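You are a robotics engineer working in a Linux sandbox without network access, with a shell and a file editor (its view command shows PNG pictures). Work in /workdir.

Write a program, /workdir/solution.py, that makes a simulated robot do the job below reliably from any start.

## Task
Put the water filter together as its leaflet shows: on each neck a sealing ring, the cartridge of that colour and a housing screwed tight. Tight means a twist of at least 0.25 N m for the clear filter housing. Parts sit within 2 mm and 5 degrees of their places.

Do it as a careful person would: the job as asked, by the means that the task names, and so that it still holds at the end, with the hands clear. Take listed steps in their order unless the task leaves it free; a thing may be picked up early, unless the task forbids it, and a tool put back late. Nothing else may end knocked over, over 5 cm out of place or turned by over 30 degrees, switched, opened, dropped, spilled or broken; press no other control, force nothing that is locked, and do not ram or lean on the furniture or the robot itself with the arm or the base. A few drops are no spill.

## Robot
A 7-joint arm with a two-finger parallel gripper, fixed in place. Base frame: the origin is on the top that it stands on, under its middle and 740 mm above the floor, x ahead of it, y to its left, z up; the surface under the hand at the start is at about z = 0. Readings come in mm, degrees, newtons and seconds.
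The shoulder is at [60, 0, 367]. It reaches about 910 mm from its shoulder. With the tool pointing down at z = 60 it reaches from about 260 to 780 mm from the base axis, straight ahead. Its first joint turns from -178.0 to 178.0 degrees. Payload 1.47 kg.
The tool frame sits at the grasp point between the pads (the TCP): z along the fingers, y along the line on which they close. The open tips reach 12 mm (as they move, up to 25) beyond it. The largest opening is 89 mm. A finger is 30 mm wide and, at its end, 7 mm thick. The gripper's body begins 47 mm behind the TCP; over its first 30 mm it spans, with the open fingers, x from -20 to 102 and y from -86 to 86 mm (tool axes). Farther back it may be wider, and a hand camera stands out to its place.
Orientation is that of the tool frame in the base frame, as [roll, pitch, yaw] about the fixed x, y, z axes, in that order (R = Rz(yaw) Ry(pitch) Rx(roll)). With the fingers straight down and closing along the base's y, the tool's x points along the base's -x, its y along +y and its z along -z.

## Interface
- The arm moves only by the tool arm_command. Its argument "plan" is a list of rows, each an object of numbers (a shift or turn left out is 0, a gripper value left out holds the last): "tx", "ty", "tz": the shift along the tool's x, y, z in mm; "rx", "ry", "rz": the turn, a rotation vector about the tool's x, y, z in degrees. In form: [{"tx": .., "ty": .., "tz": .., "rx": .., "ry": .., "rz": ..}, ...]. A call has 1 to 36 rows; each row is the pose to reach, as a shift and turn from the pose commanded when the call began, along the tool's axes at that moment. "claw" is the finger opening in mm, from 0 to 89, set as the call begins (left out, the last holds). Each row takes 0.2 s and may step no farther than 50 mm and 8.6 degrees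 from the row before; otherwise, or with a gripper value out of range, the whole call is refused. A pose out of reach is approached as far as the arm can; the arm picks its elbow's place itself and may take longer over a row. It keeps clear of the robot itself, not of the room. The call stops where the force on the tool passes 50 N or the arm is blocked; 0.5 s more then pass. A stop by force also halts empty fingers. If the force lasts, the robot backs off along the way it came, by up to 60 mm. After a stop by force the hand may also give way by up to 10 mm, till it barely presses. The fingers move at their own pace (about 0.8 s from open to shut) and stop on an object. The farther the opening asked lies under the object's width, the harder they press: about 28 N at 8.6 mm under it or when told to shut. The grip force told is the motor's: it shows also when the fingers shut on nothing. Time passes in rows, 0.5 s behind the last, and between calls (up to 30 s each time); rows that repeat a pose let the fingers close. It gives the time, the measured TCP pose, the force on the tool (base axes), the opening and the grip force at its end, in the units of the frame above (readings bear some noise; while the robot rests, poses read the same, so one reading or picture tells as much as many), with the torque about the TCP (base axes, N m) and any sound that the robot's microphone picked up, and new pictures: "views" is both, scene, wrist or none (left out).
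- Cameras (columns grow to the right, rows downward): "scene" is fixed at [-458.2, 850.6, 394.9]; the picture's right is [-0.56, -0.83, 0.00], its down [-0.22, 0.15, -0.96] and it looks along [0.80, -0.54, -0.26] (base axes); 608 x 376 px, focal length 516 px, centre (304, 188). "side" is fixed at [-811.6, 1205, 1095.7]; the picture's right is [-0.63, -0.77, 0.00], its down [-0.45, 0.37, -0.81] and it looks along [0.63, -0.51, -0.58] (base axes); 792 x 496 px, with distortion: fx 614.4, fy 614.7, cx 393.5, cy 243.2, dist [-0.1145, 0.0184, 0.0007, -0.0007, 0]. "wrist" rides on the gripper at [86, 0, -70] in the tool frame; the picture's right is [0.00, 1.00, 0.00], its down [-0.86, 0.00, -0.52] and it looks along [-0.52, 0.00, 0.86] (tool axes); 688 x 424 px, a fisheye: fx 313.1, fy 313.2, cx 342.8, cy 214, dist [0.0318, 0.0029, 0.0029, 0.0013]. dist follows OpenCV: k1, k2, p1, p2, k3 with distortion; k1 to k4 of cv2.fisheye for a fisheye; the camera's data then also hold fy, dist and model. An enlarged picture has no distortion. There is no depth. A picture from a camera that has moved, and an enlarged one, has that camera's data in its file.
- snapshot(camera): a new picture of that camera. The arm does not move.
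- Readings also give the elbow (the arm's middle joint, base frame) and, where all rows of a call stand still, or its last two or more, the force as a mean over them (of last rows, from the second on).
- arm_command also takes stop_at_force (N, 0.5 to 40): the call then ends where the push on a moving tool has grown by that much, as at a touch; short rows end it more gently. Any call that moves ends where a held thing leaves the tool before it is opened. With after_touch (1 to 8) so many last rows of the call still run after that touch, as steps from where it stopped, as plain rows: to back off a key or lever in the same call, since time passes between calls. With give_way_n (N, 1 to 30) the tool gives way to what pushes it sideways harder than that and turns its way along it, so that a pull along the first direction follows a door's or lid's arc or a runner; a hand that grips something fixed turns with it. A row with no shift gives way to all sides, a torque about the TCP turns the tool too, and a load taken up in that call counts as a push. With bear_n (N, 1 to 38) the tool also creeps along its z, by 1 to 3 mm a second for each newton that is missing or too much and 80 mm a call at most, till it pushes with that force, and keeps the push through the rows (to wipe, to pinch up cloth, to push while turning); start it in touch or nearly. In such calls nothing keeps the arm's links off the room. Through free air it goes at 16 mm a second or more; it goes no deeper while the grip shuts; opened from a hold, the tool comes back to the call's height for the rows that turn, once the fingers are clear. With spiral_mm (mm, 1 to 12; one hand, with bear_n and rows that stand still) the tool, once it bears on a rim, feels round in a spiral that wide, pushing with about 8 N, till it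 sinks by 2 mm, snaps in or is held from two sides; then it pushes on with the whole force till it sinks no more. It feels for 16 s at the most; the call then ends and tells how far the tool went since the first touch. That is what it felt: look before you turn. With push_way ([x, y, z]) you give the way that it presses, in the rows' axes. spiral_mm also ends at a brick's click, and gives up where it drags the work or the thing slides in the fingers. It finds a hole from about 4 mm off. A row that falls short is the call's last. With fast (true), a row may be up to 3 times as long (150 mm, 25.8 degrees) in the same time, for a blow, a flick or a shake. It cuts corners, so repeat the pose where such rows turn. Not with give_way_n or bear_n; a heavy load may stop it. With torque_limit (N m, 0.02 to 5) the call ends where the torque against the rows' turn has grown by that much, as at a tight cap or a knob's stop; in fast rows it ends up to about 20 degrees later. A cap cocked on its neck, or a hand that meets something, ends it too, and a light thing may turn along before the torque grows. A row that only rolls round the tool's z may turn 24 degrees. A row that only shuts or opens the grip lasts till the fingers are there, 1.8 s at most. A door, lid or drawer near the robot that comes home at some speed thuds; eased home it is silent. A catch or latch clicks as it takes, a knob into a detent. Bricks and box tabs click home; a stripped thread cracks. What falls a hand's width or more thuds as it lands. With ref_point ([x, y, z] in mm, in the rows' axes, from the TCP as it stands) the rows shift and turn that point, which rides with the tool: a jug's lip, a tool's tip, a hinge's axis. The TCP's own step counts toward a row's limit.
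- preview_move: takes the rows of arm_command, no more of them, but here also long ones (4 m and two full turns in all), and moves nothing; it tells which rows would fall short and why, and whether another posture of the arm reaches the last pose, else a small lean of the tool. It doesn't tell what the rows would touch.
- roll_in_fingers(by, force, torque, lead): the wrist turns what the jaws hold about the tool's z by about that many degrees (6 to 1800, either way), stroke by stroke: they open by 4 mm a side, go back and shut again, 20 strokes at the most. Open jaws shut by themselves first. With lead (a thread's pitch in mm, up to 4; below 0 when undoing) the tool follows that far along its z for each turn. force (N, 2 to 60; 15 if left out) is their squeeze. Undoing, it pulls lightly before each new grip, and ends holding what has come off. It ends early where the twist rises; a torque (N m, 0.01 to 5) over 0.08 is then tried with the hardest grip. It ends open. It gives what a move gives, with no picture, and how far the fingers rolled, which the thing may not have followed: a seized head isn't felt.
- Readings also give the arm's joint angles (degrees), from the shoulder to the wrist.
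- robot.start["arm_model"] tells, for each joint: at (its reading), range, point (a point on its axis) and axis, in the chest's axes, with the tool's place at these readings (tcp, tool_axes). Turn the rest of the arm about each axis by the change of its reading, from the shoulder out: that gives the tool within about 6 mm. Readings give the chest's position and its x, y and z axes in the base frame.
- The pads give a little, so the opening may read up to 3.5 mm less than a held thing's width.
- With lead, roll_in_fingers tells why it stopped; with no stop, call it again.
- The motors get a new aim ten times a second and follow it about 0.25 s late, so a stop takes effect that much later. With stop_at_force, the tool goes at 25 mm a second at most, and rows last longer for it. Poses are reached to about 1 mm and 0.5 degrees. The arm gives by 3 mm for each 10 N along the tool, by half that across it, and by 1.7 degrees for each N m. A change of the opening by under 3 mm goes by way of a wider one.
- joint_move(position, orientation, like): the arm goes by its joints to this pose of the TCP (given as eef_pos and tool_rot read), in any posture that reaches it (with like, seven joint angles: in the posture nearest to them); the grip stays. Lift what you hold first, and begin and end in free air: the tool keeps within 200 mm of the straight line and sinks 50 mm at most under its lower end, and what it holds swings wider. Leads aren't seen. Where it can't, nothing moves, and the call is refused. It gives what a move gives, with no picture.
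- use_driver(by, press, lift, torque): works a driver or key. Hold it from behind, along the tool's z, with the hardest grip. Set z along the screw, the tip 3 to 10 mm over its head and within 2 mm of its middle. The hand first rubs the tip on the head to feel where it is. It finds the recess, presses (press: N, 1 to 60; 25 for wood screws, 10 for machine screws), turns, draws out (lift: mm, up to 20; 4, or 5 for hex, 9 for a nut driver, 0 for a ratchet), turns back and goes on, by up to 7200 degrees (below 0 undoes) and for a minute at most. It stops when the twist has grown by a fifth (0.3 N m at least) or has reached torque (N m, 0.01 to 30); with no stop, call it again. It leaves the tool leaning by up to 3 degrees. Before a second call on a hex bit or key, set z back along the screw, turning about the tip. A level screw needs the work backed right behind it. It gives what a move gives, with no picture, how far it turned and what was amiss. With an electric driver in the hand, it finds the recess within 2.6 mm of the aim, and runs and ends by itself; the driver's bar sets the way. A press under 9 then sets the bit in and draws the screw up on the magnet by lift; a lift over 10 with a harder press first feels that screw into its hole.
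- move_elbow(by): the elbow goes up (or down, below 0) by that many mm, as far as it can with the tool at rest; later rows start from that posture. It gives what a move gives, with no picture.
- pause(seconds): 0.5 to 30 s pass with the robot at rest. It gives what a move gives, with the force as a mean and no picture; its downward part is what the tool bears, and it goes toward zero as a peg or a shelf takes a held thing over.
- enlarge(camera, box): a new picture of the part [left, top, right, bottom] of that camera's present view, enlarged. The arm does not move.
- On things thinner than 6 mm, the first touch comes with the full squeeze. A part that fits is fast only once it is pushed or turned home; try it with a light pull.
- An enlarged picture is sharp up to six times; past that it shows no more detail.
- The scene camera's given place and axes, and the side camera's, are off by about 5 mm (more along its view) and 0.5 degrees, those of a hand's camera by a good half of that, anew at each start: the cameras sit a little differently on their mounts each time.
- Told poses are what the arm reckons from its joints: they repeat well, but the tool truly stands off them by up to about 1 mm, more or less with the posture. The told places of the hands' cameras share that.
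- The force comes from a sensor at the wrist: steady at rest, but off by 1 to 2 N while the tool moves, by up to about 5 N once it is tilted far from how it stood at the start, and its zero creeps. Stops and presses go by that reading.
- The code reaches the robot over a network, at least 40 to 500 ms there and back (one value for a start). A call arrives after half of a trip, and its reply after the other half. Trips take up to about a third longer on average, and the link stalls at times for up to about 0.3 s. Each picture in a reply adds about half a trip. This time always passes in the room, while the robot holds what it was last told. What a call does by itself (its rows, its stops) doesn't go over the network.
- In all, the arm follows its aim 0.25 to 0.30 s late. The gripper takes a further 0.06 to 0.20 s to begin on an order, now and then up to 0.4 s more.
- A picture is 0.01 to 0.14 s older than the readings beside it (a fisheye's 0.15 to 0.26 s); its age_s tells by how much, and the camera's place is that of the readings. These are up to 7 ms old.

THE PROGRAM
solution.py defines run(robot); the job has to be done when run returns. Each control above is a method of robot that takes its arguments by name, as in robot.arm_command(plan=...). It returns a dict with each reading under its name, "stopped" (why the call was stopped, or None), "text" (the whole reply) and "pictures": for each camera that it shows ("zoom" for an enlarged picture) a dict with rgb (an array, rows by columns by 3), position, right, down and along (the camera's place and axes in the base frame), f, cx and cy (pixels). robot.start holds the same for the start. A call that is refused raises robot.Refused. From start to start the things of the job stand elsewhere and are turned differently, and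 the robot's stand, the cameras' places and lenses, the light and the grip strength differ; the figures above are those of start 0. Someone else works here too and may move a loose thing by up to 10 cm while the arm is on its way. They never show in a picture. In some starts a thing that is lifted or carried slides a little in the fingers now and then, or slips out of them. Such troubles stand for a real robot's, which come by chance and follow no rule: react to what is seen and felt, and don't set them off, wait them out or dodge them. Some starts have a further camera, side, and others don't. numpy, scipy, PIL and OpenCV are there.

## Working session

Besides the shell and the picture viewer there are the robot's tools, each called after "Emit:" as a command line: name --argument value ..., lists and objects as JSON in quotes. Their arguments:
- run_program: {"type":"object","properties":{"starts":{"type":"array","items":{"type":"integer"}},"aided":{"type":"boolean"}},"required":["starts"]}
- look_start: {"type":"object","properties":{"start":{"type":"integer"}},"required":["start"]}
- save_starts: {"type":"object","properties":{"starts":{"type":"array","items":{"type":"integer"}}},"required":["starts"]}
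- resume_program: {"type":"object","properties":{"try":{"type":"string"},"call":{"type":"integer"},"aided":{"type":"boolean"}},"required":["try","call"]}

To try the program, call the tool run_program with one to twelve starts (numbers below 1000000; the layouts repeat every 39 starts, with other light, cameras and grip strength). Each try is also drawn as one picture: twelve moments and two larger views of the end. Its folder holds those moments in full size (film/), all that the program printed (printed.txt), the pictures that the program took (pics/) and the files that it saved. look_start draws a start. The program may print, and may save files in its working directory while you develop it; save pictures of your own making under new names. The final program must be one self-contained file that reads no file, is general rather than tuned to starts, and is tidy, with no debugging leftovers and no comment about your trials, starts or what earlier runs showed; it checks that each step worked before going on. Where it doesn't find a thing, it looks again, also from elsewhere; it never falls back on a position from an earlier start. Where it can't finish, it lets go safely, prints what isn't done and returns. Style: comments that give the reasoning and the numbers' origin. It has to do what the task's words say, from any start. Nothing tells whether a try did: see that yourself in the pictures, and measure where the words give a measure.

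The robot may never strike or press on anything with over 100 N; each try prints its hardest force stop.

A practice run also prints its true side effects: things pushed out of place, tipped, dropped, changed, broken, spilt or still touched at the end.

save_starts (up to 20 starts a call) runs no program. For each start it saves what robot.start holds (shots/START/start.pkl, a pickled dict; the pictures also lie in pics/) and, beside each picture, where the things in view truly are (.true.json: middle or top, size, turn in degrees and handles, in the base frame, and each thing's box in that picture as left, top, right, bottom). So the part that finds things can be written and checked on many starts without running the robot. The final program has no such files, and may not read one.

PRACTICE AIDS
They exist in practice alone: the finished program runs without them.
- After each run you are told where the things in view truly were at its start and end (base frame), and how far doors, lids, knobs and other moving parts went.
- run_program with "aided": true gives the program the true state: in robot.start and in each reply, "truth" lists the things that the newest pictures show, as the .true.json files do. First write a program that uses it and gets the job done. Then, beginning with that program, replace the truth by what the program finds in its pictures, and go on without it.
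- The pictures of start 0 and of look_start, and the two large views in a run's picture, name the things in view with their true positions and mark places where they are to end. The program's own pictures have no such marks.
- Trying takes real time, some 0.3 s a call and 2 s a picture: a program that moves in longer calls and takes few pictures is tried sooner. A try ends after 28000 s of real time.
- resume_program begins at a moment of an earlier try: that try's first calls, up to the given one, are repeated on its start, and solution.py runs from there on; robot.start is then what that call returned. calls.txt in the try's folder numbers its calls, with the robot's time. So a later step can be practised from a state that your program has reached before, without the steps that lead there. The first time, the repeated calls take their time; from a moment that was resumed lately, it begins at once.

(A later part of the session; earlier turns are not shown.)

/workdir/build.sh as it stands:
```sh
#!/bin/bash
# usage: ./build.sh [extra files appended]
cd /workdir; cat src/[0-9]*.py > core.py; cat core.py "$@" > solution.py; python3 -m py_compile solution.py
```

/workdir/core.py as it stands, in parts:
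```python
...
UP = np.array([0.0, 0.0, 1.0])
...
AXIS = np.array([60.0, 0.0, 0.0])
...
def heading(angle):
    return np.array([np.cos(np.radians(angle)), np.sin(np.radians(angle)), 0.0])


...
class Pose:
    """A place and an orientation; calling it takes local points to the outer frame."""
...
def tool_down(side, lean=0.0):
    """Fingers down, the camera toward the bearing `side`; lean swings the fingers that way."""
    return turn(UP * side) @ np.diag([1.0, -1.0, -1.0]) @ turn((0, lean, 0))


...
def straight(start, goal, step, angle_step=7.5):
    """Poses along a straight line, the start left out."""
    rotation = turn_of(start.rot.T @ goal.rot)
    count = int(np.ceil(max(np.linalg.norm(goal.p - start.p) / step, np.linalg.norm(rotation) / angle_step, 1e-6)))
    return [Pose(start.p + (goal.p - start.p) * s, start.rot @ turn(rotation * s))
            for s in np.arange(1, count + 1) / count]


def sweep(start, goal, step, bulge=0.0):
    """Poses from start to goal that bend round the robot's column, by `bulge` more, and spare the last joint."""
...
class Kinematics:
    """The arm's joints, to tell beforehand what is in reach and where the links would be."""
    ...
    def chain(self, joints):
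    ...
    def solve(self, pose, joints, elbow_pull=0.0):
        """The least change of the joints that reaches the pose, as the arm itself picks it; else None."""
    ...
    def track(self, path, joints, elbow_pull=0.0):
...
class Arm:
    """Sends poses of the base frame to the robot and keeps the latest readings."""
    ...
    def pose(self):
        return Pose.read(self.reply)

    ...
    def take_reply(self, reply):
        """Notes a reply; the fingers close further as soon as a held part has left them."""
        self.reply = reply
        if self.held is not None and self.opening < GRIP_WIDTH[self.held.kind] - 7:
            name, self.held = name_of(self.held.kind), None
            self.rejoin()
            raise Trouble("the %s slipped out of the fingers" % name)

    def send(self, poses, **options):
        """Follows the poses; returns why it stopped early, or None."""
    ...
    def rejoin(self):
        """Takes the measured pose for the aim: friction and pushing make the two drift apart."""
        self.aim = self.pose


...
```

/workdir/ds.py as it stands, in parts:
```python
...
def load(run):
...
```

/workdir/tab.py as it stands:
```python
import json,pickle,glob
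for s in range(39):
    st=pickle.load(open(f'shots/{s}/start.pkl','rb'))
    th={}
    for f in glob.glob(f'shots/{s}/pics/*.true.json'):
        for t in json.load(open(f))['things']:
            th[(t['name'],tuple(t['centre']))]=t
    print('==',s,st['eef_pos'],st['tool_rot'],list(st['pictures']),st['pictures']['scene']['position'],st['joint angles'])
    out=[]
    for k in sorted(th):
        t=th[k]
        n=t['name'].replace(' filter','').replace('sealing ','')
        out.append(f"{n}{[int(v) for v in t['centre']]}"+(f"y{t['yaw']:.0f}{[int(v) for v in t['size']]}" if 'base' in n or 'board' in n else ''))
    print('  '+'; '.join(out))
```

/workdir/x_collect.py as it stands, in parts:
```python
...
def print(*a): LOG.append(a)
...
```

```bash
cd /workdir && ls runs/018_start21; sed -n 1,400p runs/018_start21/log.txt | grep -v ' pic ' | awk '$1>=28 && $1<=145' | cut -c1-230 | head -120
```

```text
calls.txt
film
film.png
log.txt
pics
printed.txt
solution.py
  28    40   53  travel  -> P[  19.2 -278.4  164.7]/y-98.3/l30 | P[  18.7 -278.   164.8]/y-98.3/l30 w88.8 F [ 0.  -0.1  0.3] J [-114.    5.   15.  140.   -1.   65.    1.] None
  31    45   59  travel  -> P[  -3.2 -242.3  173.5]/y36.7/l15 | P[  -3.5 -242.5  173.5]/y36.8/l15 w88.8 F [ 0.2 -0.5  0. ] J [-116.  -16.    5.  161.   13.   49. -157.] None
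  32    45   62  fit_mount  -> (P[-0.5 -1.1 -1. ]/y0.0/l0, P[  30.1 -219.3    0. ]/y-179.8/l0, 0.91)
  32    45   62  read_labels  -> (white, black, orange)
  32    45   64  find_parts  -> ((ring@[ 230.6 -184.7   21.9]/[ 1.  1. 57.], 0.89), (ring@[ 230.4 -280.    20.9]/[ 0. -0. 57.], 0.87), (ring@[ 230.6 -374.7   20.9]/[ 1. -2. 57.], 0.86))
  32    45   65  find_parts  -> ((housing@[  97.9 -344.5   61.5]/[-1. -0. 57.], 0.81), (housing@[ 327.3 -472.6   51.5]/[-2.  1. 57.], 0.69), (housing@[300.1 -91.7  54.8]/[ 1. -2. 57.], 0.65))
  32    45   66  find_parts  -> ((white@[-246.5 -424.8   58.6]/[ 1. -1. 57.], 0.86))
  32    45   66  find_parts  -> ((black@[-258.5 -305.2   55.2]/[ 1. -2. 57.], 0.83))
  32    45   66  find_parts  -> ((orange@[-170.  -301.2   53. ]/[-3. -4. 57.], 0.76))
  32    45   66 >fit (ring, 0)
  32    45   66  >examine (ring@[ 230.6 -184.7   21.9]/[ 1.  1. 57.])
  34    52   71   travel  -> P[ 225.2 -189.7  146.6]/y42.7/l0 | P[ 225.6 -190.1  146.4]/y42.6/l0 w88.8 F [ 0.1 -0.3  0.1] J [ -83.  -25.   44.  171.   33.   32. -114.] None
  36    52   74   move_elbow [ 225.7 -190.3  145.7] [ -77.  -23.   36.  171.   27.   30. -109.] [6. 3. 1.] None None None
  38    60   79   travel  -> P[ 236.  -179.7  146.6]/y-137.3/l0 | P[ 236.3 -179.6  146. ]/y-137.2/l0 w88.8 F [ 0.1 -0.6  0.2] J [-88. -29.  55. 170.  43.  36.  63.] None
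  39    60   82   measure_part (ring@[ 230.1 -184.7   22.1]/[ 0.  0. 57.], 1.00)
  39    60   82  >take (ring@[ 230.1 -184.7   22.1]/[ 0.  0. 57.])
  40    63   83   claw (24.00) -> None | P[ 236.2 -179.7  146. ]/y-137.2/l0 w24.1 F [ 0.  -0.3  0.2] J [-88. -29.  55. 170.  43.  36.  63.] None
  41    63   84   move_elbow [ 236.4 -179.6  146. ] [-72. -23.  34. 172.  25.  30.  75.] [7. 6. 1.] None None None
  43    67   87   travel  -> P[ 251.4 -184.7   95.1]/y-90.0/l0 | P[ 251.1 -184.6   95.3]/y-90.2/l0 w24.1 F [ 0.  -0.6  0.1] J [-71.  -2.  28. 170.   4.  12.  44.] None
  44    67   90   fit_part  -> (ring@[ 230.6 -184.8   22.2]/[ 0.  0. 57.], 1.00)
  46    73   95   feel (P[ 251.8 -184.8   44.2]/y-90.0/l0) -> True | P[ 251.4 -186.    45.6]/y-89.7/l0 w24.1 F [ 0.  -0.4  1.2] J [-51.  15.  -2. 166. -33.  -1.  70.] stopped in row 14: the force on the tool changed by as much as 
  48    75  103   claw (0.00) -> None | P[ 251.5 -186.    45.7]/y-89.7/l0 w11.2 F [ 0.2 -0.4  0.5] J [-51.  15.  -2. 166. -33.  -1.  70.] None
  48    75  103  take  -> True
  48    75  103  >place (0)
  50    81  113   travel  -> P[  96.1 -228.5  101.6]/y120.2/l0 | P[  96.7 -228.1  101.4]/y120.2/l0 w11.2 F [ 0.2 -0.3 -0.2] J [-72. -10. -12. 177.  -9.  13. 164.] None
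  50    81  113   >align (0, 76.00)
  51    81  116    fit_part  -> (ring@[ 115.7 -217.5   78.8]/[-4.  5. 57.], 0.96)
  51    81  116    held ring@[-1.4 21.3 23.5]/[ -0.  -0. -57.] => ring@[-0.3 21.7 22.6]/[  6.  -1. -57.]
  51    81  116    fit_base  -> (P[  31.1 -219.5    0. ]/y-179.8/l0, 0.99)
  53    85  121   feel (P[  98.5 -231.7   85.8]/y120.2/l6) -> False | P[  97.6 -232.3   85.6]/y120.2/l6 w11.2 F [ 0.3 -0.4 -0.2] J [-73.  -2.  -9. 171. -11.  16. 170.] None
  54    85  122      at [  98.8 -231.8   85.7]
  54    86  122   settle (P[  98.5 -231.7   85.8]/y120.2/l6) -> None | P[  98.8 -231.8   85.7]/y120.2/l6 w11.2 F [ 0.  -0.6  0.2] J [-72.  -2.  -9. 171. -11.  16. 170.] None
  55    87  125   feel (P[  98.5 -231.7   76.8]/y120.2/l6) -> True | P[  98.2 -231.3   82.9]/y120.2/l6 w11.2 F [ 0.2 -0.2  0.8] J [-72.  -1.  -9. 171. -11.  15. 170.] stopped in row 3: the force on the tool changed by as much as w
  55    87  125   >release ()
  56    89  127    claw (24.00) -> None | P[  98.3 -231.3   82.9]/y120.2/l6 w24.4 F [0.  0.1 0. ] J [-72.  -1.  -9. 171. -11.  15. 170.] None
  57    91  129   release  -> ring@[ 115.7 -218.8   60.1]/[ 0. -0. 57.]
  57    91  129  place  -> ring@[ 115.7 -218.8   60.1]/[ 0. -0. 57.]
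  57    91  129  >sits_home (ring@[ 115.7 -218.8   60.1]/[ 0. -0. 57.], 0)
  58    91  131   fit_part  -> (ring@[ 115.7 -219.1   41.7]/[-1.  1. 57.], 0.98)
  58    91  131  sits_home  -> True
  58    91  131 >fit (ring, 1)
  58    91  131  >examine (ring@[ 230.4 -280.    20.9]/[ 0. -0. 57.])
  60    99  138   travel  -> P[ 223.2 -278.3  145.6]/y-13.7/l0 | P[ 222.7 -278.6  145.9]/y-13.7/l0 w24.4 F [-0.2 -0.2  0. ] J [-24.  -7. -37. 159. -10.  27. -39.] None
  63   103  144   travel  -> P[ 232.1 -272.9  145.6]/y-103.7/l0 | P[ 232.  -273.4  144.9]/y-103.6/l0 w24.4 F [-0.3 -0.2  0.3] J [-33.  -6. -26. 159.  -6.  27.  50.] None
  64   103  146   measure_part (ring@[ 230.8 -279.3   22.1]/[ 0. -0. 57.], 1.00)
  64   103  146  >take (ring@[ 230.8 -279.3   22.1]/[ 0. -0. 57.])
  65   105  147   claw (24.00) -> None | P[ 232.  -273.4  145. ]/y-103.6/l0 w24.4 F [-0.2 -0.3  0.4] J [-33.  -6. -26. 159.  -6.  27.  50.] None
  67   108  150   travel  -> P[ 252.1 -279.3   95.1]/y-90.0/l0 | P[ 251.4 -279.1   95.5]/y-90.4/l0 w24.4 F [-0.1 -0.2  0. ] J [-30.   9. -23. 155.  12.  17.  26.] None
  68   108  152   fit_part  -> (ring@[ 230.6 -279.3   22.2]/[ 0. -0. 57.], 1.00)
  70   113  157   feel (P[ 251.9 -279.3   44.1]/y-90.0/l0) -> True | P[ 252.7 -278.9   45.6]/y-89.9/l0 w24.4 F [ 0.  -0.3  0.7] J [-40.  21. -10. 153.  27.   8.  15.] stopped in row 14: the force on the tool changed by as much as 
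  72   116  164   claw (0.00) -> None | P[ 252.7 -278.9   45.6]/y-89.9/l0 w10.9 F [-0.3 -0.3  0.4] J [-40.  21. -10. 153.  27.   8.  15.] None
  72   116  164  take  -> True
  72   116  164  >place (1)
  74   122  177   travel  -> P[  10.7 -225.5  101.5]/y105.2/l0 | P[  10.7 -225.5  101.5]/y105.1/l0 w10.9 F [-0.3 -0.5 -0.2] J [-79. -10. -32. 176. -24.  14. 168.] None
  74   122  177   >align (1, 76.00)
  75   122  179    fit_part  -> (ring@[  31.6 -219.4   79.1]/[ 1. -4. 57.], 1.00)
  75   122  179    held ring@[ 0.4 21.3 23.4]/[  0.  -0. -57.] => ring@[ 0.3 21.8 22.4]/[ -4.  -0. -57.]
  75   122  180    fit_base  -> (P[  31. -219.    0.]/y-179.8/l0, 0.95)
  77   126  185   feel (P[   9.8 -223.7   85.6]/y105.1/l4) -> False | P[   9.5 -223.7   85.7]/y105.2/l3 w10.9 F [-0.4 -0.2  0.5] J [-76.  -4. -36. 178. -20.   2. 164.] None
  78   126  187      at [   9.9 -223.6   85.3]
  78   127  187   settle (P[   9.8 -223.7   85.6]/y105.1/l4) -> None | P[   9.9 -223.6   85.3]/y105.2/l4 w10.9 F [-0.1 -0.2  0. ] J [-73.  -4. -38. 178. -17.   2. 161.] None
  79   130  193   feel (P[   9.8 -223.7   76.6]/y105.1/l4) -> True | P[  10.6 -224.1   81.2]/y105.9/l2 w10.9 F [ 0.5 -1.1  0.3] J [-82.  -2. -18. 176.  13.   6. 141.] stopped in row 3: the force on the tool passed its limit at 228
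  79   130  193   >release ()
  80   131  196    claw (24.00) -> None | P[   9.9 -223.    83.8]/y105.6/l2 w24.1 F [ 0.3 -0.4  0.3] J [-82.  -3. -19. 177.  13.   6. 140.] None
  81   133  197   release  -> ring@[  32.2 -218.    59.4]/[-1. -3. 57.]
  81   133  197  place  -> ring@[  32.2 -218.    59.4]/[-1. -3. 57.]
  81   133  197  >sits_home (ring@[  32.2 -218.    59.4]/[-1. -3. 57.], 1)
  82   133  199   fit_part  -> (ring@[  31.  -219.2   46.2]/[ 2. -0. 57.], 0.49)
  82   133  199  sits_home  -> False
  82   133  199  >examine (ring@[  32.2 -218.    59.4]/[-1. -3. 57.])
  84   138  203   travel  -> P[ -12.1 -252.3  171.1]/y-142.3/l30 | P[ -12.7 -252.5  171.2]/y-142.6/l30 w24.1 F [ 0.1 -0.3 -0.1] J [-68.  -2. -48. 147.  13.  62.  18.] None
  87   143  209   travel  -> P[  66.5 -262.3  171.1]/y-52.3/l30 | P[  66.8 -262.2  171.5]/y-51.7/l30 w24.1 F [-0.4 -0.1  0.3] J [-49.  -1. -30. 147. -15.  63. -16.] None
  88   143  215   measure_part (ring@[  30.9 -218.2   52.7]/[12. 17. 53.], 0.78)
  88   143  215  >take (ring@[  30.9 -218.2   52.7]/[12. 17. 53.])
  89   149  219   claw (24.00) -> None | P[  66.7 -262.2  171.6]/y-51.7/l30 w24.1 F [-0.1  0.2  0.4] J [-49.  -1. -30. 147. -15.  63. -16.] None
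  91   152  223   travel  -> P[  10.6 -223.4  131.8]/y-75.0/l0 | P[  10.7 -222.7  131.7]/y-75.0/l0 w24.1 F [-0.1 -0.4  0.4] J [-88. -23. -21. 177. -19.  25. -15.] None
  92   152  225   fit_part  -> (ring@[  31.2 -218.6   52.7]/[12. 17. 53.], 0.85)
  94   157  229   feel (P[  10.8 -223.8   80.8]/y-75.0/l0) -> False | P[  11.  -224.4   80.9]/y-75.0/l0 w24.1 F [-0.4 -0.1  0.8] J [-78.  -2. -27. 176.  -6.   6. -24.] None
  95   159  232   claw (0.00) -> None | P[  10.3 -223.7   81.2]/y-74.8/l0 w11.2 F [-3.   3.6  6.6] J [-78.  -2. -27. 176.  -7.   6. -23.] None
  95   159  232  take  -> True
  95   159  232  >place (1)
  97   164  250   travel  -> P[  55.  -235.4   98.8]/y47.2/l22 | P[  54.6 -236.1   98.5]/y47.0/l22 w5.9 F [-0.1 -0.1  0.2] J [-67.  -3. -15. 168. -48.  30. -82.] None
  97   164  250   >align (1, 76.00)
  98   164  253    fit_part  -> (ring@[  31.9 -219.    79.9]/[ 8.  8. 56.], 0.36)
  98   164  253    fit_part  -> (ring@[  32.8 -218.2   79.5]/[-6. -6. 57.], 0.19)
  98   164  253    fit_part  -> (ring@[  30.9 -219.7   78.9]/[ 9.  9. 56.], 0.28)
  98   164  253    fit_part  -> (ring@[  36.5 -213.6   76.6]/[-20. -16.  51.], 0.30)
  98   164  253    fit_part  -> (ring@[  27.2 -222.4   76.6]/[13. 13. 54.], 0.29)
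  98   164  253    fit_part  -> (ring@[  26.3 -221.    70.5]/[ 5.  4. 57.], 0.19)
  98   164  253    fit_part  -> (ring@[  29.7 -216.    66.7]/[-10.  -9.  56.], 0.18)
  98   164  253    fit_part  -> (ring@[  24.7 -222.1   70. ]/[ 7.  7. 56.], 0.32)
  98   164  254    fit_part  -> (ring@[  33.2 -213.3   68.9]/[-15. -12.  54.], 0.30)
  98   164  254    fit_part  -> (ring@[  25.8 -222.5   74.4]/[18. 18. 51.], 0.35)
  98   164  254    fit_part  -> (ring@[  35.9 -217.9   86.8]/[-1. -1. 57.], 0.38)
  98   164  254    fit_part  -> (ring@[  36.3 -217.7   87. ]/[-3. -3. 57.], 0.34)
  98   164  254    fit_part  -> (ring@[  37.3 -217.9   90. ]/[ 5.  5. 57.], 0.44)
  98   164  254    fit_part  -> (ring@[  38.4 -215.4   85.2]/[-13. -11.  55.], 0.22)
  98   164  254    fit_part  -> (ring@[  28.5 -224.3   84.2]/[10. 10. 55.], 0.41)
  98   164  254    fit_part  -> (ring@[  23.7 -218.3   58.2]/[-2. -1. 57.], 0.27)
  98   164  254    fit_part  -> (ring@[  26.4 -216.4   59.6]/[-3. -2. 57.], 0.30)
  98   164  254    fit_part  -> (ring@[  22.9 -219.9   60.5]/[ 7.  7. 56.], 0.25)
  98   164  254    fit_part  -> (ring@[  28.7 -214.8   61.3]/[-9. -8. 56.], 0.20)
  98   164  255    fit_part  -> (ring@[  22.5 -221.    62.8]/[14. 14. 54.], 0.23)
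  98   164  255   !align Trouble('the ring has shifted in the fingers')
  98   164  255  !place Trouble('the ring has shifted in the fingers')
  98   164  255 !fit Trouble('the ring has shifted in the fingers')
  98   164  255 >let_go ()
  98   164  255  >set_down ()
  98   164  255   travel  -> None | P[  54.6 -236.1   98.5]/y47.0/l22 w5.9 F [-0.1 -0.1  0.2] J [-67.  -3. -15. 168. -48.  30. -82.] None
  98   164  255  !set_down Trouble('there is no free spot for the ring')
  99   169  265  !feel Trouble('the ring slipped out of the fingers')
 100   171  271 >survey ()
 102   175  276  travel  -> P[ 354.4 -134.4  314.6]/y-24.5/l20 | P[ 353.5 -133.5  315.4]/y-24.3/l20 w0.0 F [-0.2  0.3  0.6] J [-42. -48.  17. 162.  20.  45. -15.] None
 103   177  278  claw (89.00) -> None | P[ 353.4 -133.6  315.3]/y-24.3/l20 w88.8 F [-0.6  0.4  0.5] J [-42. -48.  17. 162.  20.  45. -15.] None
 106   180  285  travel  -> P[ 366.2 -379.   314.6]/y-51.1/l20 | P[ 365.3 -380.1  313.8]/y-51.3/l20 w88.8 F [-0.5  0.   0.8] J [-64.  -8.  13. 135.   3.  33.  -2.] None
 109   183  290  travel  -> P[ 134.  -340.4  314.6]/y-77.7/l20 | P[ 134.1 -339.8  314.3]/y-77.5/l20 w88.8 F [-0.4 -0.1  0.3] J [-82. -39.   5. 160.   5.  39.  -4.] None
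 112   186  294  travel  -> P[ 193.2 -291.5  293.7]/y-65.4/l10 | P[ 193.7 -292.2  294.2]/y-65.8/l10 w88.8 F [0.1 0.  0.3] J [-77. -19.  10. 140.   3.  69.  -3.] None
 115   190  298  travel  -> P[-129.2 -285.4  314.9]/y-123.5/l5 | P[-129.7 -286.5  313.4]/y-123.3/l5 w88.8 F [0.1 0.1 0.5] J [-108.  -29.  -14.  147.   -8.   57.    7.] None
 118   193  303  travel  -> P[-118.7 -373.4  314.6]/y-115.6/l20 | P[-118.8 -373.5  314.9]/y-115.8/l20 w88.8 F [ 0.  -0.2  0.1] J [-102.  -23.  -13.  148.   -9.   35.    7.] None
 121   196  307  travel  -> P[-325.6 -352.9  314.6]/y-137.5/l20 | P[-325.5 -352.8  314.6]/y-137.4/l20 w88.8 F [ 0.  -0.3  0.5] J [-108.   -2.  -29.  128.   -1.   34.    0.] None
```

```bash
cd /workdir && grep -v ' pic ' runs/018_start5/log.txt | awk '$1>=108 && $1<=195' | cut -c1-230 | head -100
```

```text
 108   160  259    claw (24.00) -> None | P[ 266.5 -219.    81. ]/y90.0/l0 w24.3 F [-0.2 -0.3 -0.2] J [ -82.    9.   30.  162.  -21.   12. -122.] None
 109   162  262   release  -> ring@[ 245.4 -217.9   58. ]/[ 1. -0. 57.]
 109   162  262  place  -> ring@[ 245.4 -217.9   58. ]/[ 1. -0. 57.]
 109   162  262  >sits_home (ring@[ 245.4 -217.9   58. ]/[ 1. -0. 57.], 2)
 110   162  265   fit_part  -> (ring@[ 245.5 -217.7   42. ]/[-0.  1. 57.], 0.95)
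 110   162  265  sits_home  -> True
 110   162  265 >fit (white, 0)
 110   162  265  >examine (white@[  75.  -484.1   18.9]/[-0. 57.  2.])
 112   166  269   travel  -> P[  91.9 -452.5  138.6]/y61.8/l20 | P[  92.4 -453.1  138.4]/y61.7/l20 w24.3 F [-0.9  0.  -0.7] J [-113.   14.   25.  140.  -62.   18.  -93.] None
 115   172  280   travel  -> P[  76.1 -519.8  138.6]/y-88.2/l20 | P[  76.1 -519.3  138.1]/y-88.2/l20 w24.3 F [-0.4  0.1 -0.3] J [-101.   40.   16.   92.  -10.   69.    6.] None
 116   172  284   measure_part (white@[  73.  -484.9   15.4]/[-0. 57.  0.], 0.99)
 116   172  284   bore_shade  -> (1.00, 0.15)
 116   172  284   bore_shade  -> (-1.00, 0.00)
 116   172  284  >take (white@[  73.  -484.9   15.4]/[  0. -57.  -0.])
 117   174  286   claw (44.00) -> None | P[  76.1 -519.5  138.6]/y-88.2/l20 w44.5 F [-0.8  0.1  0. ] J [-101.   40.   16.   92.  -10.   69.    6.] None
 117   174  286   travel  -> None | P[  76.1 -519.5  138.6]/y-88.2/l20 w44.5 F [-0.8  0.1  0. ] J [-101.   40.   16.   92.  -10.   69.    6.] None
 117   174  286  take  -> False
 117   174  286  >take (white@[  73.  -484.9   15.4]/[  0. -57.  -0.])
 118   175  286   claw (44.00) -> None | P[  76.1 -519.5  138.6]/y-88.2/l20 w44.5 F [-0.6  0.1  0. ] J [-101.   40.   16.   92.  -10.   69.    6.] None
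 120   179  290   travel  -> P[  73.  -499.6   80. ]/y-90.0/l0 | P[  72.2 -499.8   79.7]/y-89.7/l0 w44.5 F [-0.2  0.  -0.4] J [-102.   32.   13.  121.  -15.   29.   12.] None
 121   179  292   fit_part  -> (white@[  73.5 -484.9   15.4]/[  0. -57.  -0.], 0.98)
 123   184  296   feel (P[  73.5 -499.4   30. ]/y-90.0/l0) -> False | P[  74.4 -500.1   31. ]/y-90.2/l0 w44.5 F [-0.3  0.2 -0.5] J [-100.   39.   10.  119.  -16.   23.   13.] None
 124   186  299   claw (0.00) -> None | P[  74.5 -500.    31.1]/y-90.2/l0 w31.5 F [-0.5  0.2 -0.6] J [-100.   39.   10.  119.  -16.   23.   13.] None
 124   186  299  take  -> True
 124   186  299  >set_down ()
 126   192  307   travel  -> P[  51.3 -498.3   51.8]/y15.0/l0 | P[  52.  -498.4   52. ]/y14.9/l1 w31.5 F [-0.5  0.2 -0.9] J [-121.   40.   28.  119.  -35.   30.  -82.] None
 127   192  309   fit_part  -> (white@[  38.2 -501.7   36.2]/[55. 14. -0.], 0.99)
 127   192  309   held white@[-15.1   0.   15.7]/[57. -0.  0.] => white@[-14.3  -0.4  15.6]/[57.  0.  1.]
 129   195  313   feel (P[  50.6 -498.9   28.2]/y14.9/l1) -> True | P[  50.2 -499.2   31.3]/y14.9/l1 w31.2 F [-0.8 -0.3  0. ] J [-119.   42.   26.  118.  -37.   28.  -80.] stopped in row 7: the force on the tool changed by as much
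 129   195  313   >release ()
 130   197  315    claw (44.00) -> None | P[  50.1 -499.1   31.2]/y14.9/l1 w44.1 F [-0.7  0.  -0.3] J [-119.   42.   26.  118.  -37.   28.  -80.] None
 131   198  316   release  -> white@[  36.4 -502.5   15.5]/[55. 14. -0.]
 131   198  316  set_down  -> white@[  36.4 -502.5   15.5]/[55. 14. -0.]
 131   198  316  >examine (white@[  36.4 -502.5   15.5]/[55. 14. -0.])
 132   198  318   move_elbow [  50.1 -499.7   81.3] [-115.   33.   23.  120.  -24.   31.  -90.] [-2. -5.  1.] None None None
 134   202  321   travel  -> P[  71.3 -494.8  135.2]/y12.3/l20 | P[  71.5 -494.3  135. ]/y12.0/l20 w44.1 F [-0.7  0.1 -0.9] J [-99.  24.  17. 122. -43.  41. -62.] None
 137   209  329   travel  -> P[   1.4 -510.1  135.2]/y-167.7/l20 | P[   1.3 -510.8  135.4]/y-167.4/l20 w44.1 F [-0.1  0.  -0.2] J [-106.   30.    3.  109.   21.   51.   50.] None
 138   209  332   measure_part (white@[  36.8 -502.5   15.3]/[55. 14.  0.], 0.98)
 138   209  332   bore_shade  -> (1.00, 0.02)
 138   209  332   bore_shade  -> (-1.00, 0.45)
 138   209  332  >take (white@[  36.8 -502.5   15.3]/[55. 14.  0.])
 139   210  334   claw (44.00) -> None | P[   1.3 -510.8  135.4]/y-167.4/l20 w44.1 F [-0.5  0.  -0.2] J [-106.   30.    3.  109.   21.   51.   50.] None
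 139   210  334   travel  -> None | P[   1.3 -510.8  135.4]/y-167.4/l20 w44.1 F [-0.5  0.  -0.2] J [-106.   30.    3.  109.   21.   51.   50.] None
 139   210  334  take  -> False
 139   210  334  >take (white@[  36.8 -502.5   15.3]/[55. 14.  0.])
 140   211  335   claw (44.00) -> None | P[   1.3 -510.8  135.4]/y-167.4/l20 w44.1 F [-0.5  0.1 -0.2] J [-106.   30.    3.  109.   21.   51.   50.] None
 142   215  338   travel  -> P[  88.1 -489.1   70.9]/y-165.4/l35 | P[  88.4 -488.8   70.8]/y-165.3/l35 w44.1 F [-0.8 -0.2 -0.3] J [-58.  36. -18. 120. -46.  35. 132.] None
 143   215  340   fit_part  -> (white@[  36.5 -502.3   15.4]/[55. 14.  0.], 0.96)
 145   220  345   feel (P[  60.3 -496.1   29.9]/y-165.4/l35) -> False | P[  59.4 -496.1   30.2]/y-165.3/l35 w44.1 F [-1.2 -0.3 -0.3] J [-60.  43. -20. 118. -48.  29. 133.] None
 146   222  347   claw (0.00) -> None | P[  59.6 -496.    30.3]/y-165.3/l35 w31.2 F [-1.1 -0.3  0. ] J [-60.  43. -20. 118. -48.  29. 133.] None
 146   222  347  take  -> True
 146   222  347  >set_down ()
 148   229  359   travel  -> P[  29.3 -489.3   83.9]/y120.0/l55 | P[  29.  -489.7   83.4]/y120.0/l55 w31.2 F [-0.5  0.5 -0.7] J [-149.   56.   29.  138.  -49.  -40.  151.] None
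 149   229  361   fit_part  -> (white@[  36.7 -502.5   58.7]/[-1.  0. 57.], 0.79)
 149   229  361   held white@[11.1  0.  25.9]/[-47.   0. -33.] => white@[11.8  0.3 26.3]/[-47.  -1. -33.]
 151   232  366   feel (P[  29.6 -489.6   61. ]/y120.8/l54) -> True | P[  29.3 -490.1   65.3]/y121.0/l54 w31.2 F [-0.4  0.2 -0.1] J [-146.   59.   27.  137.  -47.  -41.  148.] stopped in row 7: the force on the tool changed by as 
 151   232  366   >release ()
 152   234  368    claw (44.00) -> None | P[  29.3 -490.    65.2]/y121.0/l54 w43.7 F [-0.2  0.1 -0.4] J [-146.   59.   27.  137.  -47.  -41.  148.] None
 153   236  369   release  -> white@[  36.5 -502.7   40.4]/[ 0.  0. 57.]
 153   236  369  set_down  -> white@[  36.5 -502.7   40.4]/[ 0.  0. 57.]
 153   236  369  >examine (white@[  36.5 -502.7   40.4]/[ 0.  0. 57.])
 154   236  370   move_elbow [   9.8 -454.5   94. ] [-133.   48.    8.  141.  -59.  -53.  166.] [-16.  -7.   8.] None None None
 154   237  377   travel  -> None | P[   9.8 -454.5   94. ]/y121.1/l54 w43.7 F [-1.1  0.3 -0.6] J [-133.   48.    8.  141.  -59.  -53.  166.] None
 154   237  386   travel  -> None | P[   9.8 -454.5   94. ]/y121.1/l54 w43.7 F [-1.1  0.3 -0.6] J [-133.   48.    8.  141.  -59.  -53.  166.] None
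 154   237  386  !examine Trouble("the camera can't get to the white cartridge")
 154   237  386 !fit Trouble("the camera can't get to the white cartridge")
 154   237  386 >let_go ()
 155   255  398 >survey ()
 155   255  404  travel  -> None | P[ -10.  -418.5  123.1]/y121.0/l54 w43.3 F [-0.7  0.1 -0.8] J [-138.   41.    6.  146.  -67.  -53.  170.] None
 155   255  411  travel  -> None | P[ -10.  -418.5  123.1]/y121.0/l54 w43.3 F [-0.7  0.1 -0.8] J [-138.   41.    6.  146.  -67.  -53.  170.] None
 155   255  420  travel  -> None | P[ -10.  -418.5  123.1]/y121.0/l54 w43.3 F [-0.7  0.1 -0.8] J [-138.   41.    6.  146.  -67.  -53.  170.] None
 155   255  429  travel  -> None | P[ -10.  -418.5  123.1]/y121.0/l54 w43.3 F [-0.7  0.1 -0.8] J [-138.   41.    6.  146.  -67.  -53.  170.] None
 155   255  438  travel  -> None | P[ -10.  -418.5  123.1]/y121.0/l54 w43.3 F [-0.7  0.1 -0.8] J [-138.   41.    6.  146.  -67.  -53.  170.] None
 155   255  446  travel  -> None | P[ -10.  -418.5  123.1]/y121.0/l54 w43.3 F [-0.7  0.1 -0.8] J [-138.   41.    6.  146.  -67.  -53.  170.] None
 155   255  454  travel  -> None | P[ -10.  -418.5  123.1]/y121.0/l54 w43.3 F [-0.7  0.1 -0.8] J [-138.   41.    6.  146.  -67.  -53.  170.] None
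 155   255  464  travel  -> None | P[ -10.  -418.5  123.1]/y121.0/l54 w43.3 F [-0.7  0.1 -0.8] J [-138.   41.    6.  146.  -67.  -53.  170.] None
 156   286  488 !survey Trouble('the arm did not arrive: it fell short')
 156   286  488 >let_go ()
 157   287  490 >survey ()
 158   287  491  move_elbow [ -10.5 -415.2  191.8] [-176.   34.   40.  151.  -78.  -34.  176.] [-9. -2.  6.] None None None
 160   295  496  travel  -> P[ 306.9 -247.3  314.6]/y-45.0/l20 | P[ 307.9 -248.   313.5]/y-45.3/l20 w43.7 F [-0.3 -0.6 -0.8] J [-130.  -35.   59.  134. -132.  -55.  129.] None
 161   296  497  claw (89.00) -> None | P[ 307.7 -247.9  313.4]/y-45.4/l20 w88.9 F [-0.4 -0.4  0. ] J [-131.  -35.   60.  133. -132.  -55.  129.] None
 163   296  500  move_elbow [ 307.7 -247.9  313.3] [-102.  -16.   46.  130. -158.  -44.  157.] [ 2. -1. -1.] None None None
 163   298  503  travel  -> None | P[ 307.7 -247.9  313.3]/y-45.4/l20 w88.9 F [-0.2 -0.4 -0.4] J [-102.  -16.   46.  130. -158.  -44.  157.] None
 163   298  507  travel  -> None | P[ 307.7 -247.9  313.3]/y-45.4/l20 w88.9 F [-0.2 -0.4 -0.4] J [-102.  -16.   46.  130. -158.  -44.  157.] None
 165   308  515  travel  -> P[524.7  -7.  314.6]/y-0.9/l20 | P[523.5  -5.9 313.6]/y-0.9/l20 w88.9 F [-0.6 -0.3 -0.4] J [-122.  -30.   99.  107. -136.  -55.  142.] None
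 167   308  518  move_elbow [523.9  -6.8 314.6] [-154.  -13.  147.  104. -168.  -46.  169.] [ 2. -6. -1.] None None None
 169   313  522  travel  -> P[437.6 -10.9 293.7]/y-1.7/l10 | P[438.  -11.1 294.4]/y-1.7/l10 w88.9 F [-0.7 -0.9 -0.4] J [-148.  -28.  133.   98. -161.  -74.  162.] None
 170   313  523  travel  -> None | P[438.  -11.1 294.4]/y-1.7/l10 w88.9 F [-0.7 -0.9 -0.4] J [-148.  -28.  133.   98. -161.  -74.  162.] None
 170   313  528  travel  -> None | P[438.  -11.1 294.4]/y-1.7/l10 w88.9 F [-0.7 -0.9 -0.4] J [-148.  -28.  133.   98. -161.  -74.  162.] None
 170   313  534  travel  -> None | P[438.  -11.1 294.4]/y-1.7/l10 w88.9 F [-0.7 -0.9 -0.4] J [-148.  -28.  133.   98. -161.  -74.  162.] None
 170   313  538  travel  -> None | P[438.  -11.1 294.4]/y-1.7/l10 w88.9 F [-0.7 -0.9 -0.4] J [-148.  -28.  133.   98. -161.  -74.  162.] None
 172   333  556  travel  -> P[ -40.8 -336.3  314.6]/y-106.7/l20 | P[ -40.3 -337.8  314.6]/y-106.4/l20 w88.9 F [-0.4 -0.5 -0.5] J [-175.  -21.   53.  130. -149.  -46.  147.] None
 174   333  559  move_elbow [ -40.1 -337.9  314.7] [-166.  -17.   47.  130. -156.  -45.  154.] [ 4. -6.  2.] None None None
 176   337  561  travel  -> P[ 156.1 -366.1  314.6]/y-75.3/l20 | P[ 157.  -366.6  315.1]/y-75.6/l20 w88.9 F [-0.4 -0.7 -0.5] J [-154.  -17.   65.  124. -152.  -46.  152.] None
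 178   337  564  move_elbow [ 156.7 -366.6  315. ] [-142.  -11.   58.  124. -162.  -44.  162.] [ 1. -6.  3.] None None None
 180   341  567  travel  -> P[ 216.6 -282.6  314.9]/y-61.0/l5 | P[ 214.9 -282.5  315.3]/y-60.8/l5 w88.9 F [-0.3 -0.9 -0.2] J [-152.  -22.   74.  123. -154.  -61.  150.] None
 182   341  570  move_elbow [ 215.2 -282.6  315.1] [-135.   -9.   67.  122. -169.  -57.  167.] [  6. -10.   0.] None None None
 184   345  573  travel  -> P[ 408.4 -159.8  314.6]/y-24.6/l20 | P[ 409.4 -159.7  313.6]/y-24.5/l20 w88.9 F [-0.5 -0.5 -0.3] J [-114.  -25.   70.  125. -141.  -50.  140.] None
 186   345  576  move_elbow [ 409.4 -160.   313.5] [-101.  -13.   66.  123. -159.  -44.  158.] [  4. -10.   2.] None None None
```

```bash
cd /workdir && sed -n 75,81p runs/018_start21/calls.txt | cut -c1-300; grep -h joint_move runs/*/log.txt | head; cat runs/018_start21/printed.txt | tail -12 | cut -c1-300
```

```text
75 122.5 s enlarge
76 124.0 s arm_command
77 125.7 s arm_command
78 127.0 s arm_command
79 129.7 s arm_command
80 131.0 s arm_command
81 133.1 s arm_command
   2     1    5  joint_move [460.5 -49.6 379.9] [ -7. -14.   0. 123.   0.  71.   0.] [-1.  1.  1.] None None None
Looking again, because there is no way to grip the ring
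Looking again, because there is no way to grip the ring
Looking again, because there is no way to grip the ring
Looking again, because there is no way to grip the ring
Not done: the cartridge of neck 1 from the inlet
Not done: the housing of neck 1 from the inlet
Not done: the ring of neck 2 from the inlet
Not done: the cartridge of neck 2 from the inlet
Not done: the housing of neck 2 from the inlet
Not done: the ring of neck 3 from the inlet
Not done: the cartridge of neck 3 from the inlet
Not done: the housing of neck 3 from the inlet
```

```bash
cd /workdir && python3 - <<'E'
import pickle,numpy as np
np.set_printoptions(suppress=True,precision=2,linewidth=200)
st=pickle.load(open('shots/21/start.pkl','rb'))
from core import *
K=Kinematics(st)
p,a,t=K.chain(np.zeros(7)); print(p); print(a); print(t.p,t.rot); print(K.limits.T)
print([k for k in st]); print(st['text'][:600])
E
python3 tab.py 2>/dev/null | grep -o 'filter base\[[^]]*\]y[-0-9]*' | sort | uniq -c
```

```text
[[  59.7     0.    366.9 ]
 [  59.7     0.    366.9 ]
 [  59.71    0.02  659.91]
 [ 112.2    -0.02  659.92]
 [  34.64   -0.01 1002.41]
 [  34.64   -0.01 1002.41]
 [ -41.42   -0.02 1099.43]]
[[ 0.  0.  1.]
 [-0.  1.  0.]
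 [-0. -0.  1.]
 [-0.  1. -0.]
 [ 0.  0.  1.]
 [-0.  1.  0.]
 [-0. -0.  1.]]
[ -41.28   -0.21 1249.33] [[-1. -0. -0.]
 [ 0. -1. -0.]
 [-0. -0.  1.]]
[[-175. -116. -175.   -3. -175.  -95. -175.]
 [ 175.  118.  175.  181.  175.  178.  175.]]
['stopped', 'text', 'time', 'eef_pos', 'tool_rot', 'force', 'torque', 'gripper_width', 'grasp_force', 'joint angles', 'elbow', 'chest position', 'chest axes', 'pictures', 'arm_model']
time: 0.0
eef_pos: [129.5, -371.1, 364.6]
tool_rot: [-179.9, -0.1, -179.9]
force: [0.0, 0.0, 0.0]
torque: [0.0, 0.0, 0.0]
gripper_width: 88.8
grasp_force: 0.1
joint angles: [-85.5, -19.2, 5.4, 130.0, 1.8, 69.1, 98.9]
elbow: [61.0, 47.0, 661.2]
chest position: [-0.3, 0.0, 366.9]
chest axes: [[1.0, 0.0, 0.0], [0.0, 1.0, 0.0], [0.0, 0.0, 1.0]]
      1 filter base[0, -213, 79]y-180
      1 filter base[100, -213, 79]y-180
      2 filter base[151, -150, 79]y-135
      2 filter base[186, -115, 79]y-135
      1 filter base[213, 200, 79]y-90
      2 filter base[213, 300, 79]y-90
      2 filter base[222, -80, 79]y-135
      2 filter base[257, -44, 79]y-135
     13 filter base[300, -213, 79]y-180
      4 filter base[300, -213, 79]y180
      1 filter base[50, -213, 79]y-180
```

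```bash
cd /workdir && cat > x_null.py <<'E'


def run(robot):
    import pickle
    np.set_printoptions(suppress=True, precision=0, linewidth=200)
    arm = Arm(robot); K = arm.kinematics; data = []
    def sv(j):
        points, axes, tool = K.chain(np.array(j, float)); return np.linalg.svd(np.hstack([np.cross(axes, tool.p - points), axes * 200]).T)[1][-1]
    def show(tag): print(tag, 't%.0f' % arm.reply['time'], arm.pose.p, arm.joints, np.array(arm.reply['elbow']), 's%.0f' % sv(arm.joints), arm.reply.get('stopped') or '')
    def go(path, tag=None):
        j0 = arm.joints; t0 = arm.reply['time']; arm.send(path + path[-1:]); data.append((j0, [(p.p, p.rot) for p in path], arm.joints, arm.reply['time'] - t0))
        tr = K.track(path, j0)
        if tag: show(tag); print('     model', None if tr is None else tr[-1])
    def at(r, z, twist=0, lean=0, b=30): return Pose(AXIS + heading(b) * r + UP * z, tool_down(b + twist, lean))
    go(sweep(arm.aim, at(400, 360), 45), 'far')
    go(sweep(arm.aim, at(220, 230), 30), 'hover')
    for by in (-15, -25, -30):
        arm.take_reply(robot.move_elbow(by=by)); show('elbow %d' % by)
        for z in (180, 137, 110, 80):
            go(straight(arm.aim, at(220, z), 8), 'z%d' % z)
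        go(straight(arm.aim, at(220, 230), 15), 'up')
    go(sweep(arm.aim, at(450, 200), 30), 'out')
    go(sweep(arm.aim, at(220, 150), 30), 'in')
    arm.take_reply(robot.move_elbow(by=-30)); show('elbow')
    go(straight(arm.aim, at(220, 110), 8), 'z110')
    go(straight(arm.aim, at(220, 230), 15), 'up')
    for like in ([30, -35, 0, 175, 0, 40, 0], [100, -40, -60, 170, 30, 50, 0], [-50, -45, 70, 170, -40, 50, 0]):
        goal = at(220, 230); like = K.solve(goal, like)
        print('like', like)
        if like is None: continue
        try:
            arm.take_reply(robot.joint_move(position=goal.p.tolist(), orientation=Rotation.from_matrix(goal.rot).as_euler('xyz', degrees=True).tolist(), like=like.tolist())); arm.rejoin(); show('jm')
        except robot.Refused as e: print(e)
    print(arm.reply['text'][:200])
    pickle.dump(data, open('data.pkl', 'wb'))
E
./build.sh x_null.py
```

```text
(no output)
```

Emit:
run_program --starts '[21]'

```text
start 21: the program ran to its end; ended at 65 s after 28 calls; force stops 0; side effects: none; picture: runs/019_start21/film.png
truly, at the start (base frame, mm): red sealing ring middle [230.0, -184.0, 22.0], turned 0.0 degrees; white filter cartridge middle [-249.0, -424.0, 52.0], turned 67.0 degrees; red sealing ring middle [230.0, -279.0, 22.0], turned 0.0 degrees; black filter cartridge middle [-259.0, -304.0, 52.0], turned 171.0 degrees; red sealing ring middle [230.0, -374.0, 22.0], turned 0.0 degrees; orange filter cartridge middle [-170.0, -300.0, 52.0], turned -136.0 degrees; clear filter housing middle [298.0, -89.0, 51.0], turned -169.0 degrees; clear filter housing middle [326.0, -472.0, 51.0], turned 33.0 degrees; clear filter housing middle [97.0, -343.0, 63.0], turned 125.0 degrees; filter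 leaflet middle [3.0, -558.0, 133.0], turned -178.0 degrees; green parts board middle [15.0, -279.0, 10.0], turned -180.0 degrees; filter base middle [0.0, -213.0, 79.0], turned -180.0 degrees
truly, at the end (base frame, mm): red sealing ring middle [230.0, -184.0, 22.0], turned 0.0 degrees; white filter cartridge middle [-249.0, -424.0, 52.0], turned 67.0 degrees; red sealing ring middle [230.0, -279.0, 22.0], turned 0.0 degrees; black filter cartridge middle [-259.0, -304.0, 52.0], turned 171.0 degrees; red sealing ring middle [230.0, -374.0, 22.0], turned 0.0 degrees; orange filter cartridge middle [-170.0, -300.0, 52.0], turned -136.0 degrees; clear filter housing middle [298.0, -89.0, 51.0], turned -169.0 degrees; clear filter housing middle [326.0, -472.0, 51.0], turned 33.0 degrees; clear filter housing middle [97.0, -343.0, 63.0], turned 125.0 degrees; filter base middle [0.0, -213.0, 79.0], turned -180.0 degrees
28 [251. 110. 137.] [  8. -28.  33. 178.  31.  30. -19.] [-43.  14. 646.] s75 
     model [  8. -28.  33. 178.  31.  30. -19.]
z110 t30 [251. 110. 110.] [  9. -17.  32. 178.  29.  18. -18.] [ 15.  21. 661.] s51 
     model [  7. -17.  35. 178.  31.  19. -19.]
z80 t32 [251. 110.  80.] [  0.  -3.  36. 178.  18.   5. -12.] [ 89.  31. 662.] s14 
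     model [  1.  -3.  36. 177.  19.   5. -12.]
up t35 [251. 110. 230.] [ 11. -51.  22. 171.  20.  59. -15.] [-138.  -19.  588.] s94 
     model [  8. -52.  25. 171.  23.  60. -18.]
elbow -30 t37 [251. 110. 230.] [ 64. -57. -37. 170. -34.  65.  27.] [ -10. -215.  560.] s90 
z180 t39 [250. 110. 180.] [ 63. -48. -44. 174. -41.  52.  28.] [   5. -188.  591.] s80 
     model [ 63. -48. -44. 174. -41.  52.  28.]
z137 t41 [251. 110. 138.] [ 65. -34. -52. 176. -47.  36.  30.] [  41. -140.  629.] s72 
     model [ 65. -33. -51. 176. -47.  36.  30.]
z110 t43 [251. 110. 110.] [ 69. -21. -56. 176. -48.  23.  31.] [ 74. -86. 652.] s53 
     model [ 70. -21. -57. 176. -49.  24.  31.]
z80 t45 [251. 110.  80.] [ 84.  -4. -65. 176. -32.   6.  21.] [108.  -1. 661.] s14 
     model [ 84.  -4. -66. 176. -34.   6.  22.]
up t48 [251. 110. 230.] [ 65. -58. -38. 170. -35.  66.  28.] [  -7. -218.  558.] s90 
     model [ 65. -58. -38. 170. -35.  66.  28.]
out t50 [450. 225. 200.] [ 94.  17. -65. 130.  22.  44. -16.] [100. 109. 641.] s60 
     model [ 94.  17. -65. 130.  22.  45. -16.]
in t53 [251. 110. 150.] [ 64. -39. -50. 176. -46.  42.  30.] [  28. -158.  617.] s76 
     model [ 66. -39. -51. 175. -47.  42.  31.]
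elbow t54 [251. 110. 150.] [ 73. -46. -60. 174. -56.  48.  36.] [  47. -195.  591.] s73 
z110 t56 [251. 110. 111.] [ 81. -30. -72. 174. -63.  32.  40.] [  90. -137.  630.] s57 
     model [ 81. -29. -72. 174. -63.  32.  40.]
up t59 [251. 110. 230.] [ 71. -62. -44. 169. -41.  70.  33.] [  17. -241.  536.] s89 
     model [ 71. -62. -44. 169. -41.  71.  33.]
like [ 30. -48.   0. 172.   0.  57.   0.]
jm t61 [251. 110. 230.] [ 30. -48.   0. 172.   0.  57.  -0.] [-101.  -91.  600.] s97 
like [ 52. -52. -25. 171. -22.  60.  18.]
jm t62 [251. 110. 230.] [ 50. -52. -23. 171. -20.  60.  16.] [ -52. -165.  587.] s93 
like [  6. -53.  27. 171.  24.  61. -19.]
jm t64 [250. 110. 230.] [  7. -52.  26. 171.  24.  60. -19.] [-144.   -1.  584.] s93 
time: 64.4
eef_pos: [250.4, 110.1, 229.9]
tool_rot: [-179.9, 0.0, 30.2]
force: [0.0, -0.4, -0.1]
torque: [0.06, 0.01, 0.01]
gripper_width: 88.8
grasp_force: 0.2
joint angles: [6.8, -52.2, 26.1, 170.9,
```

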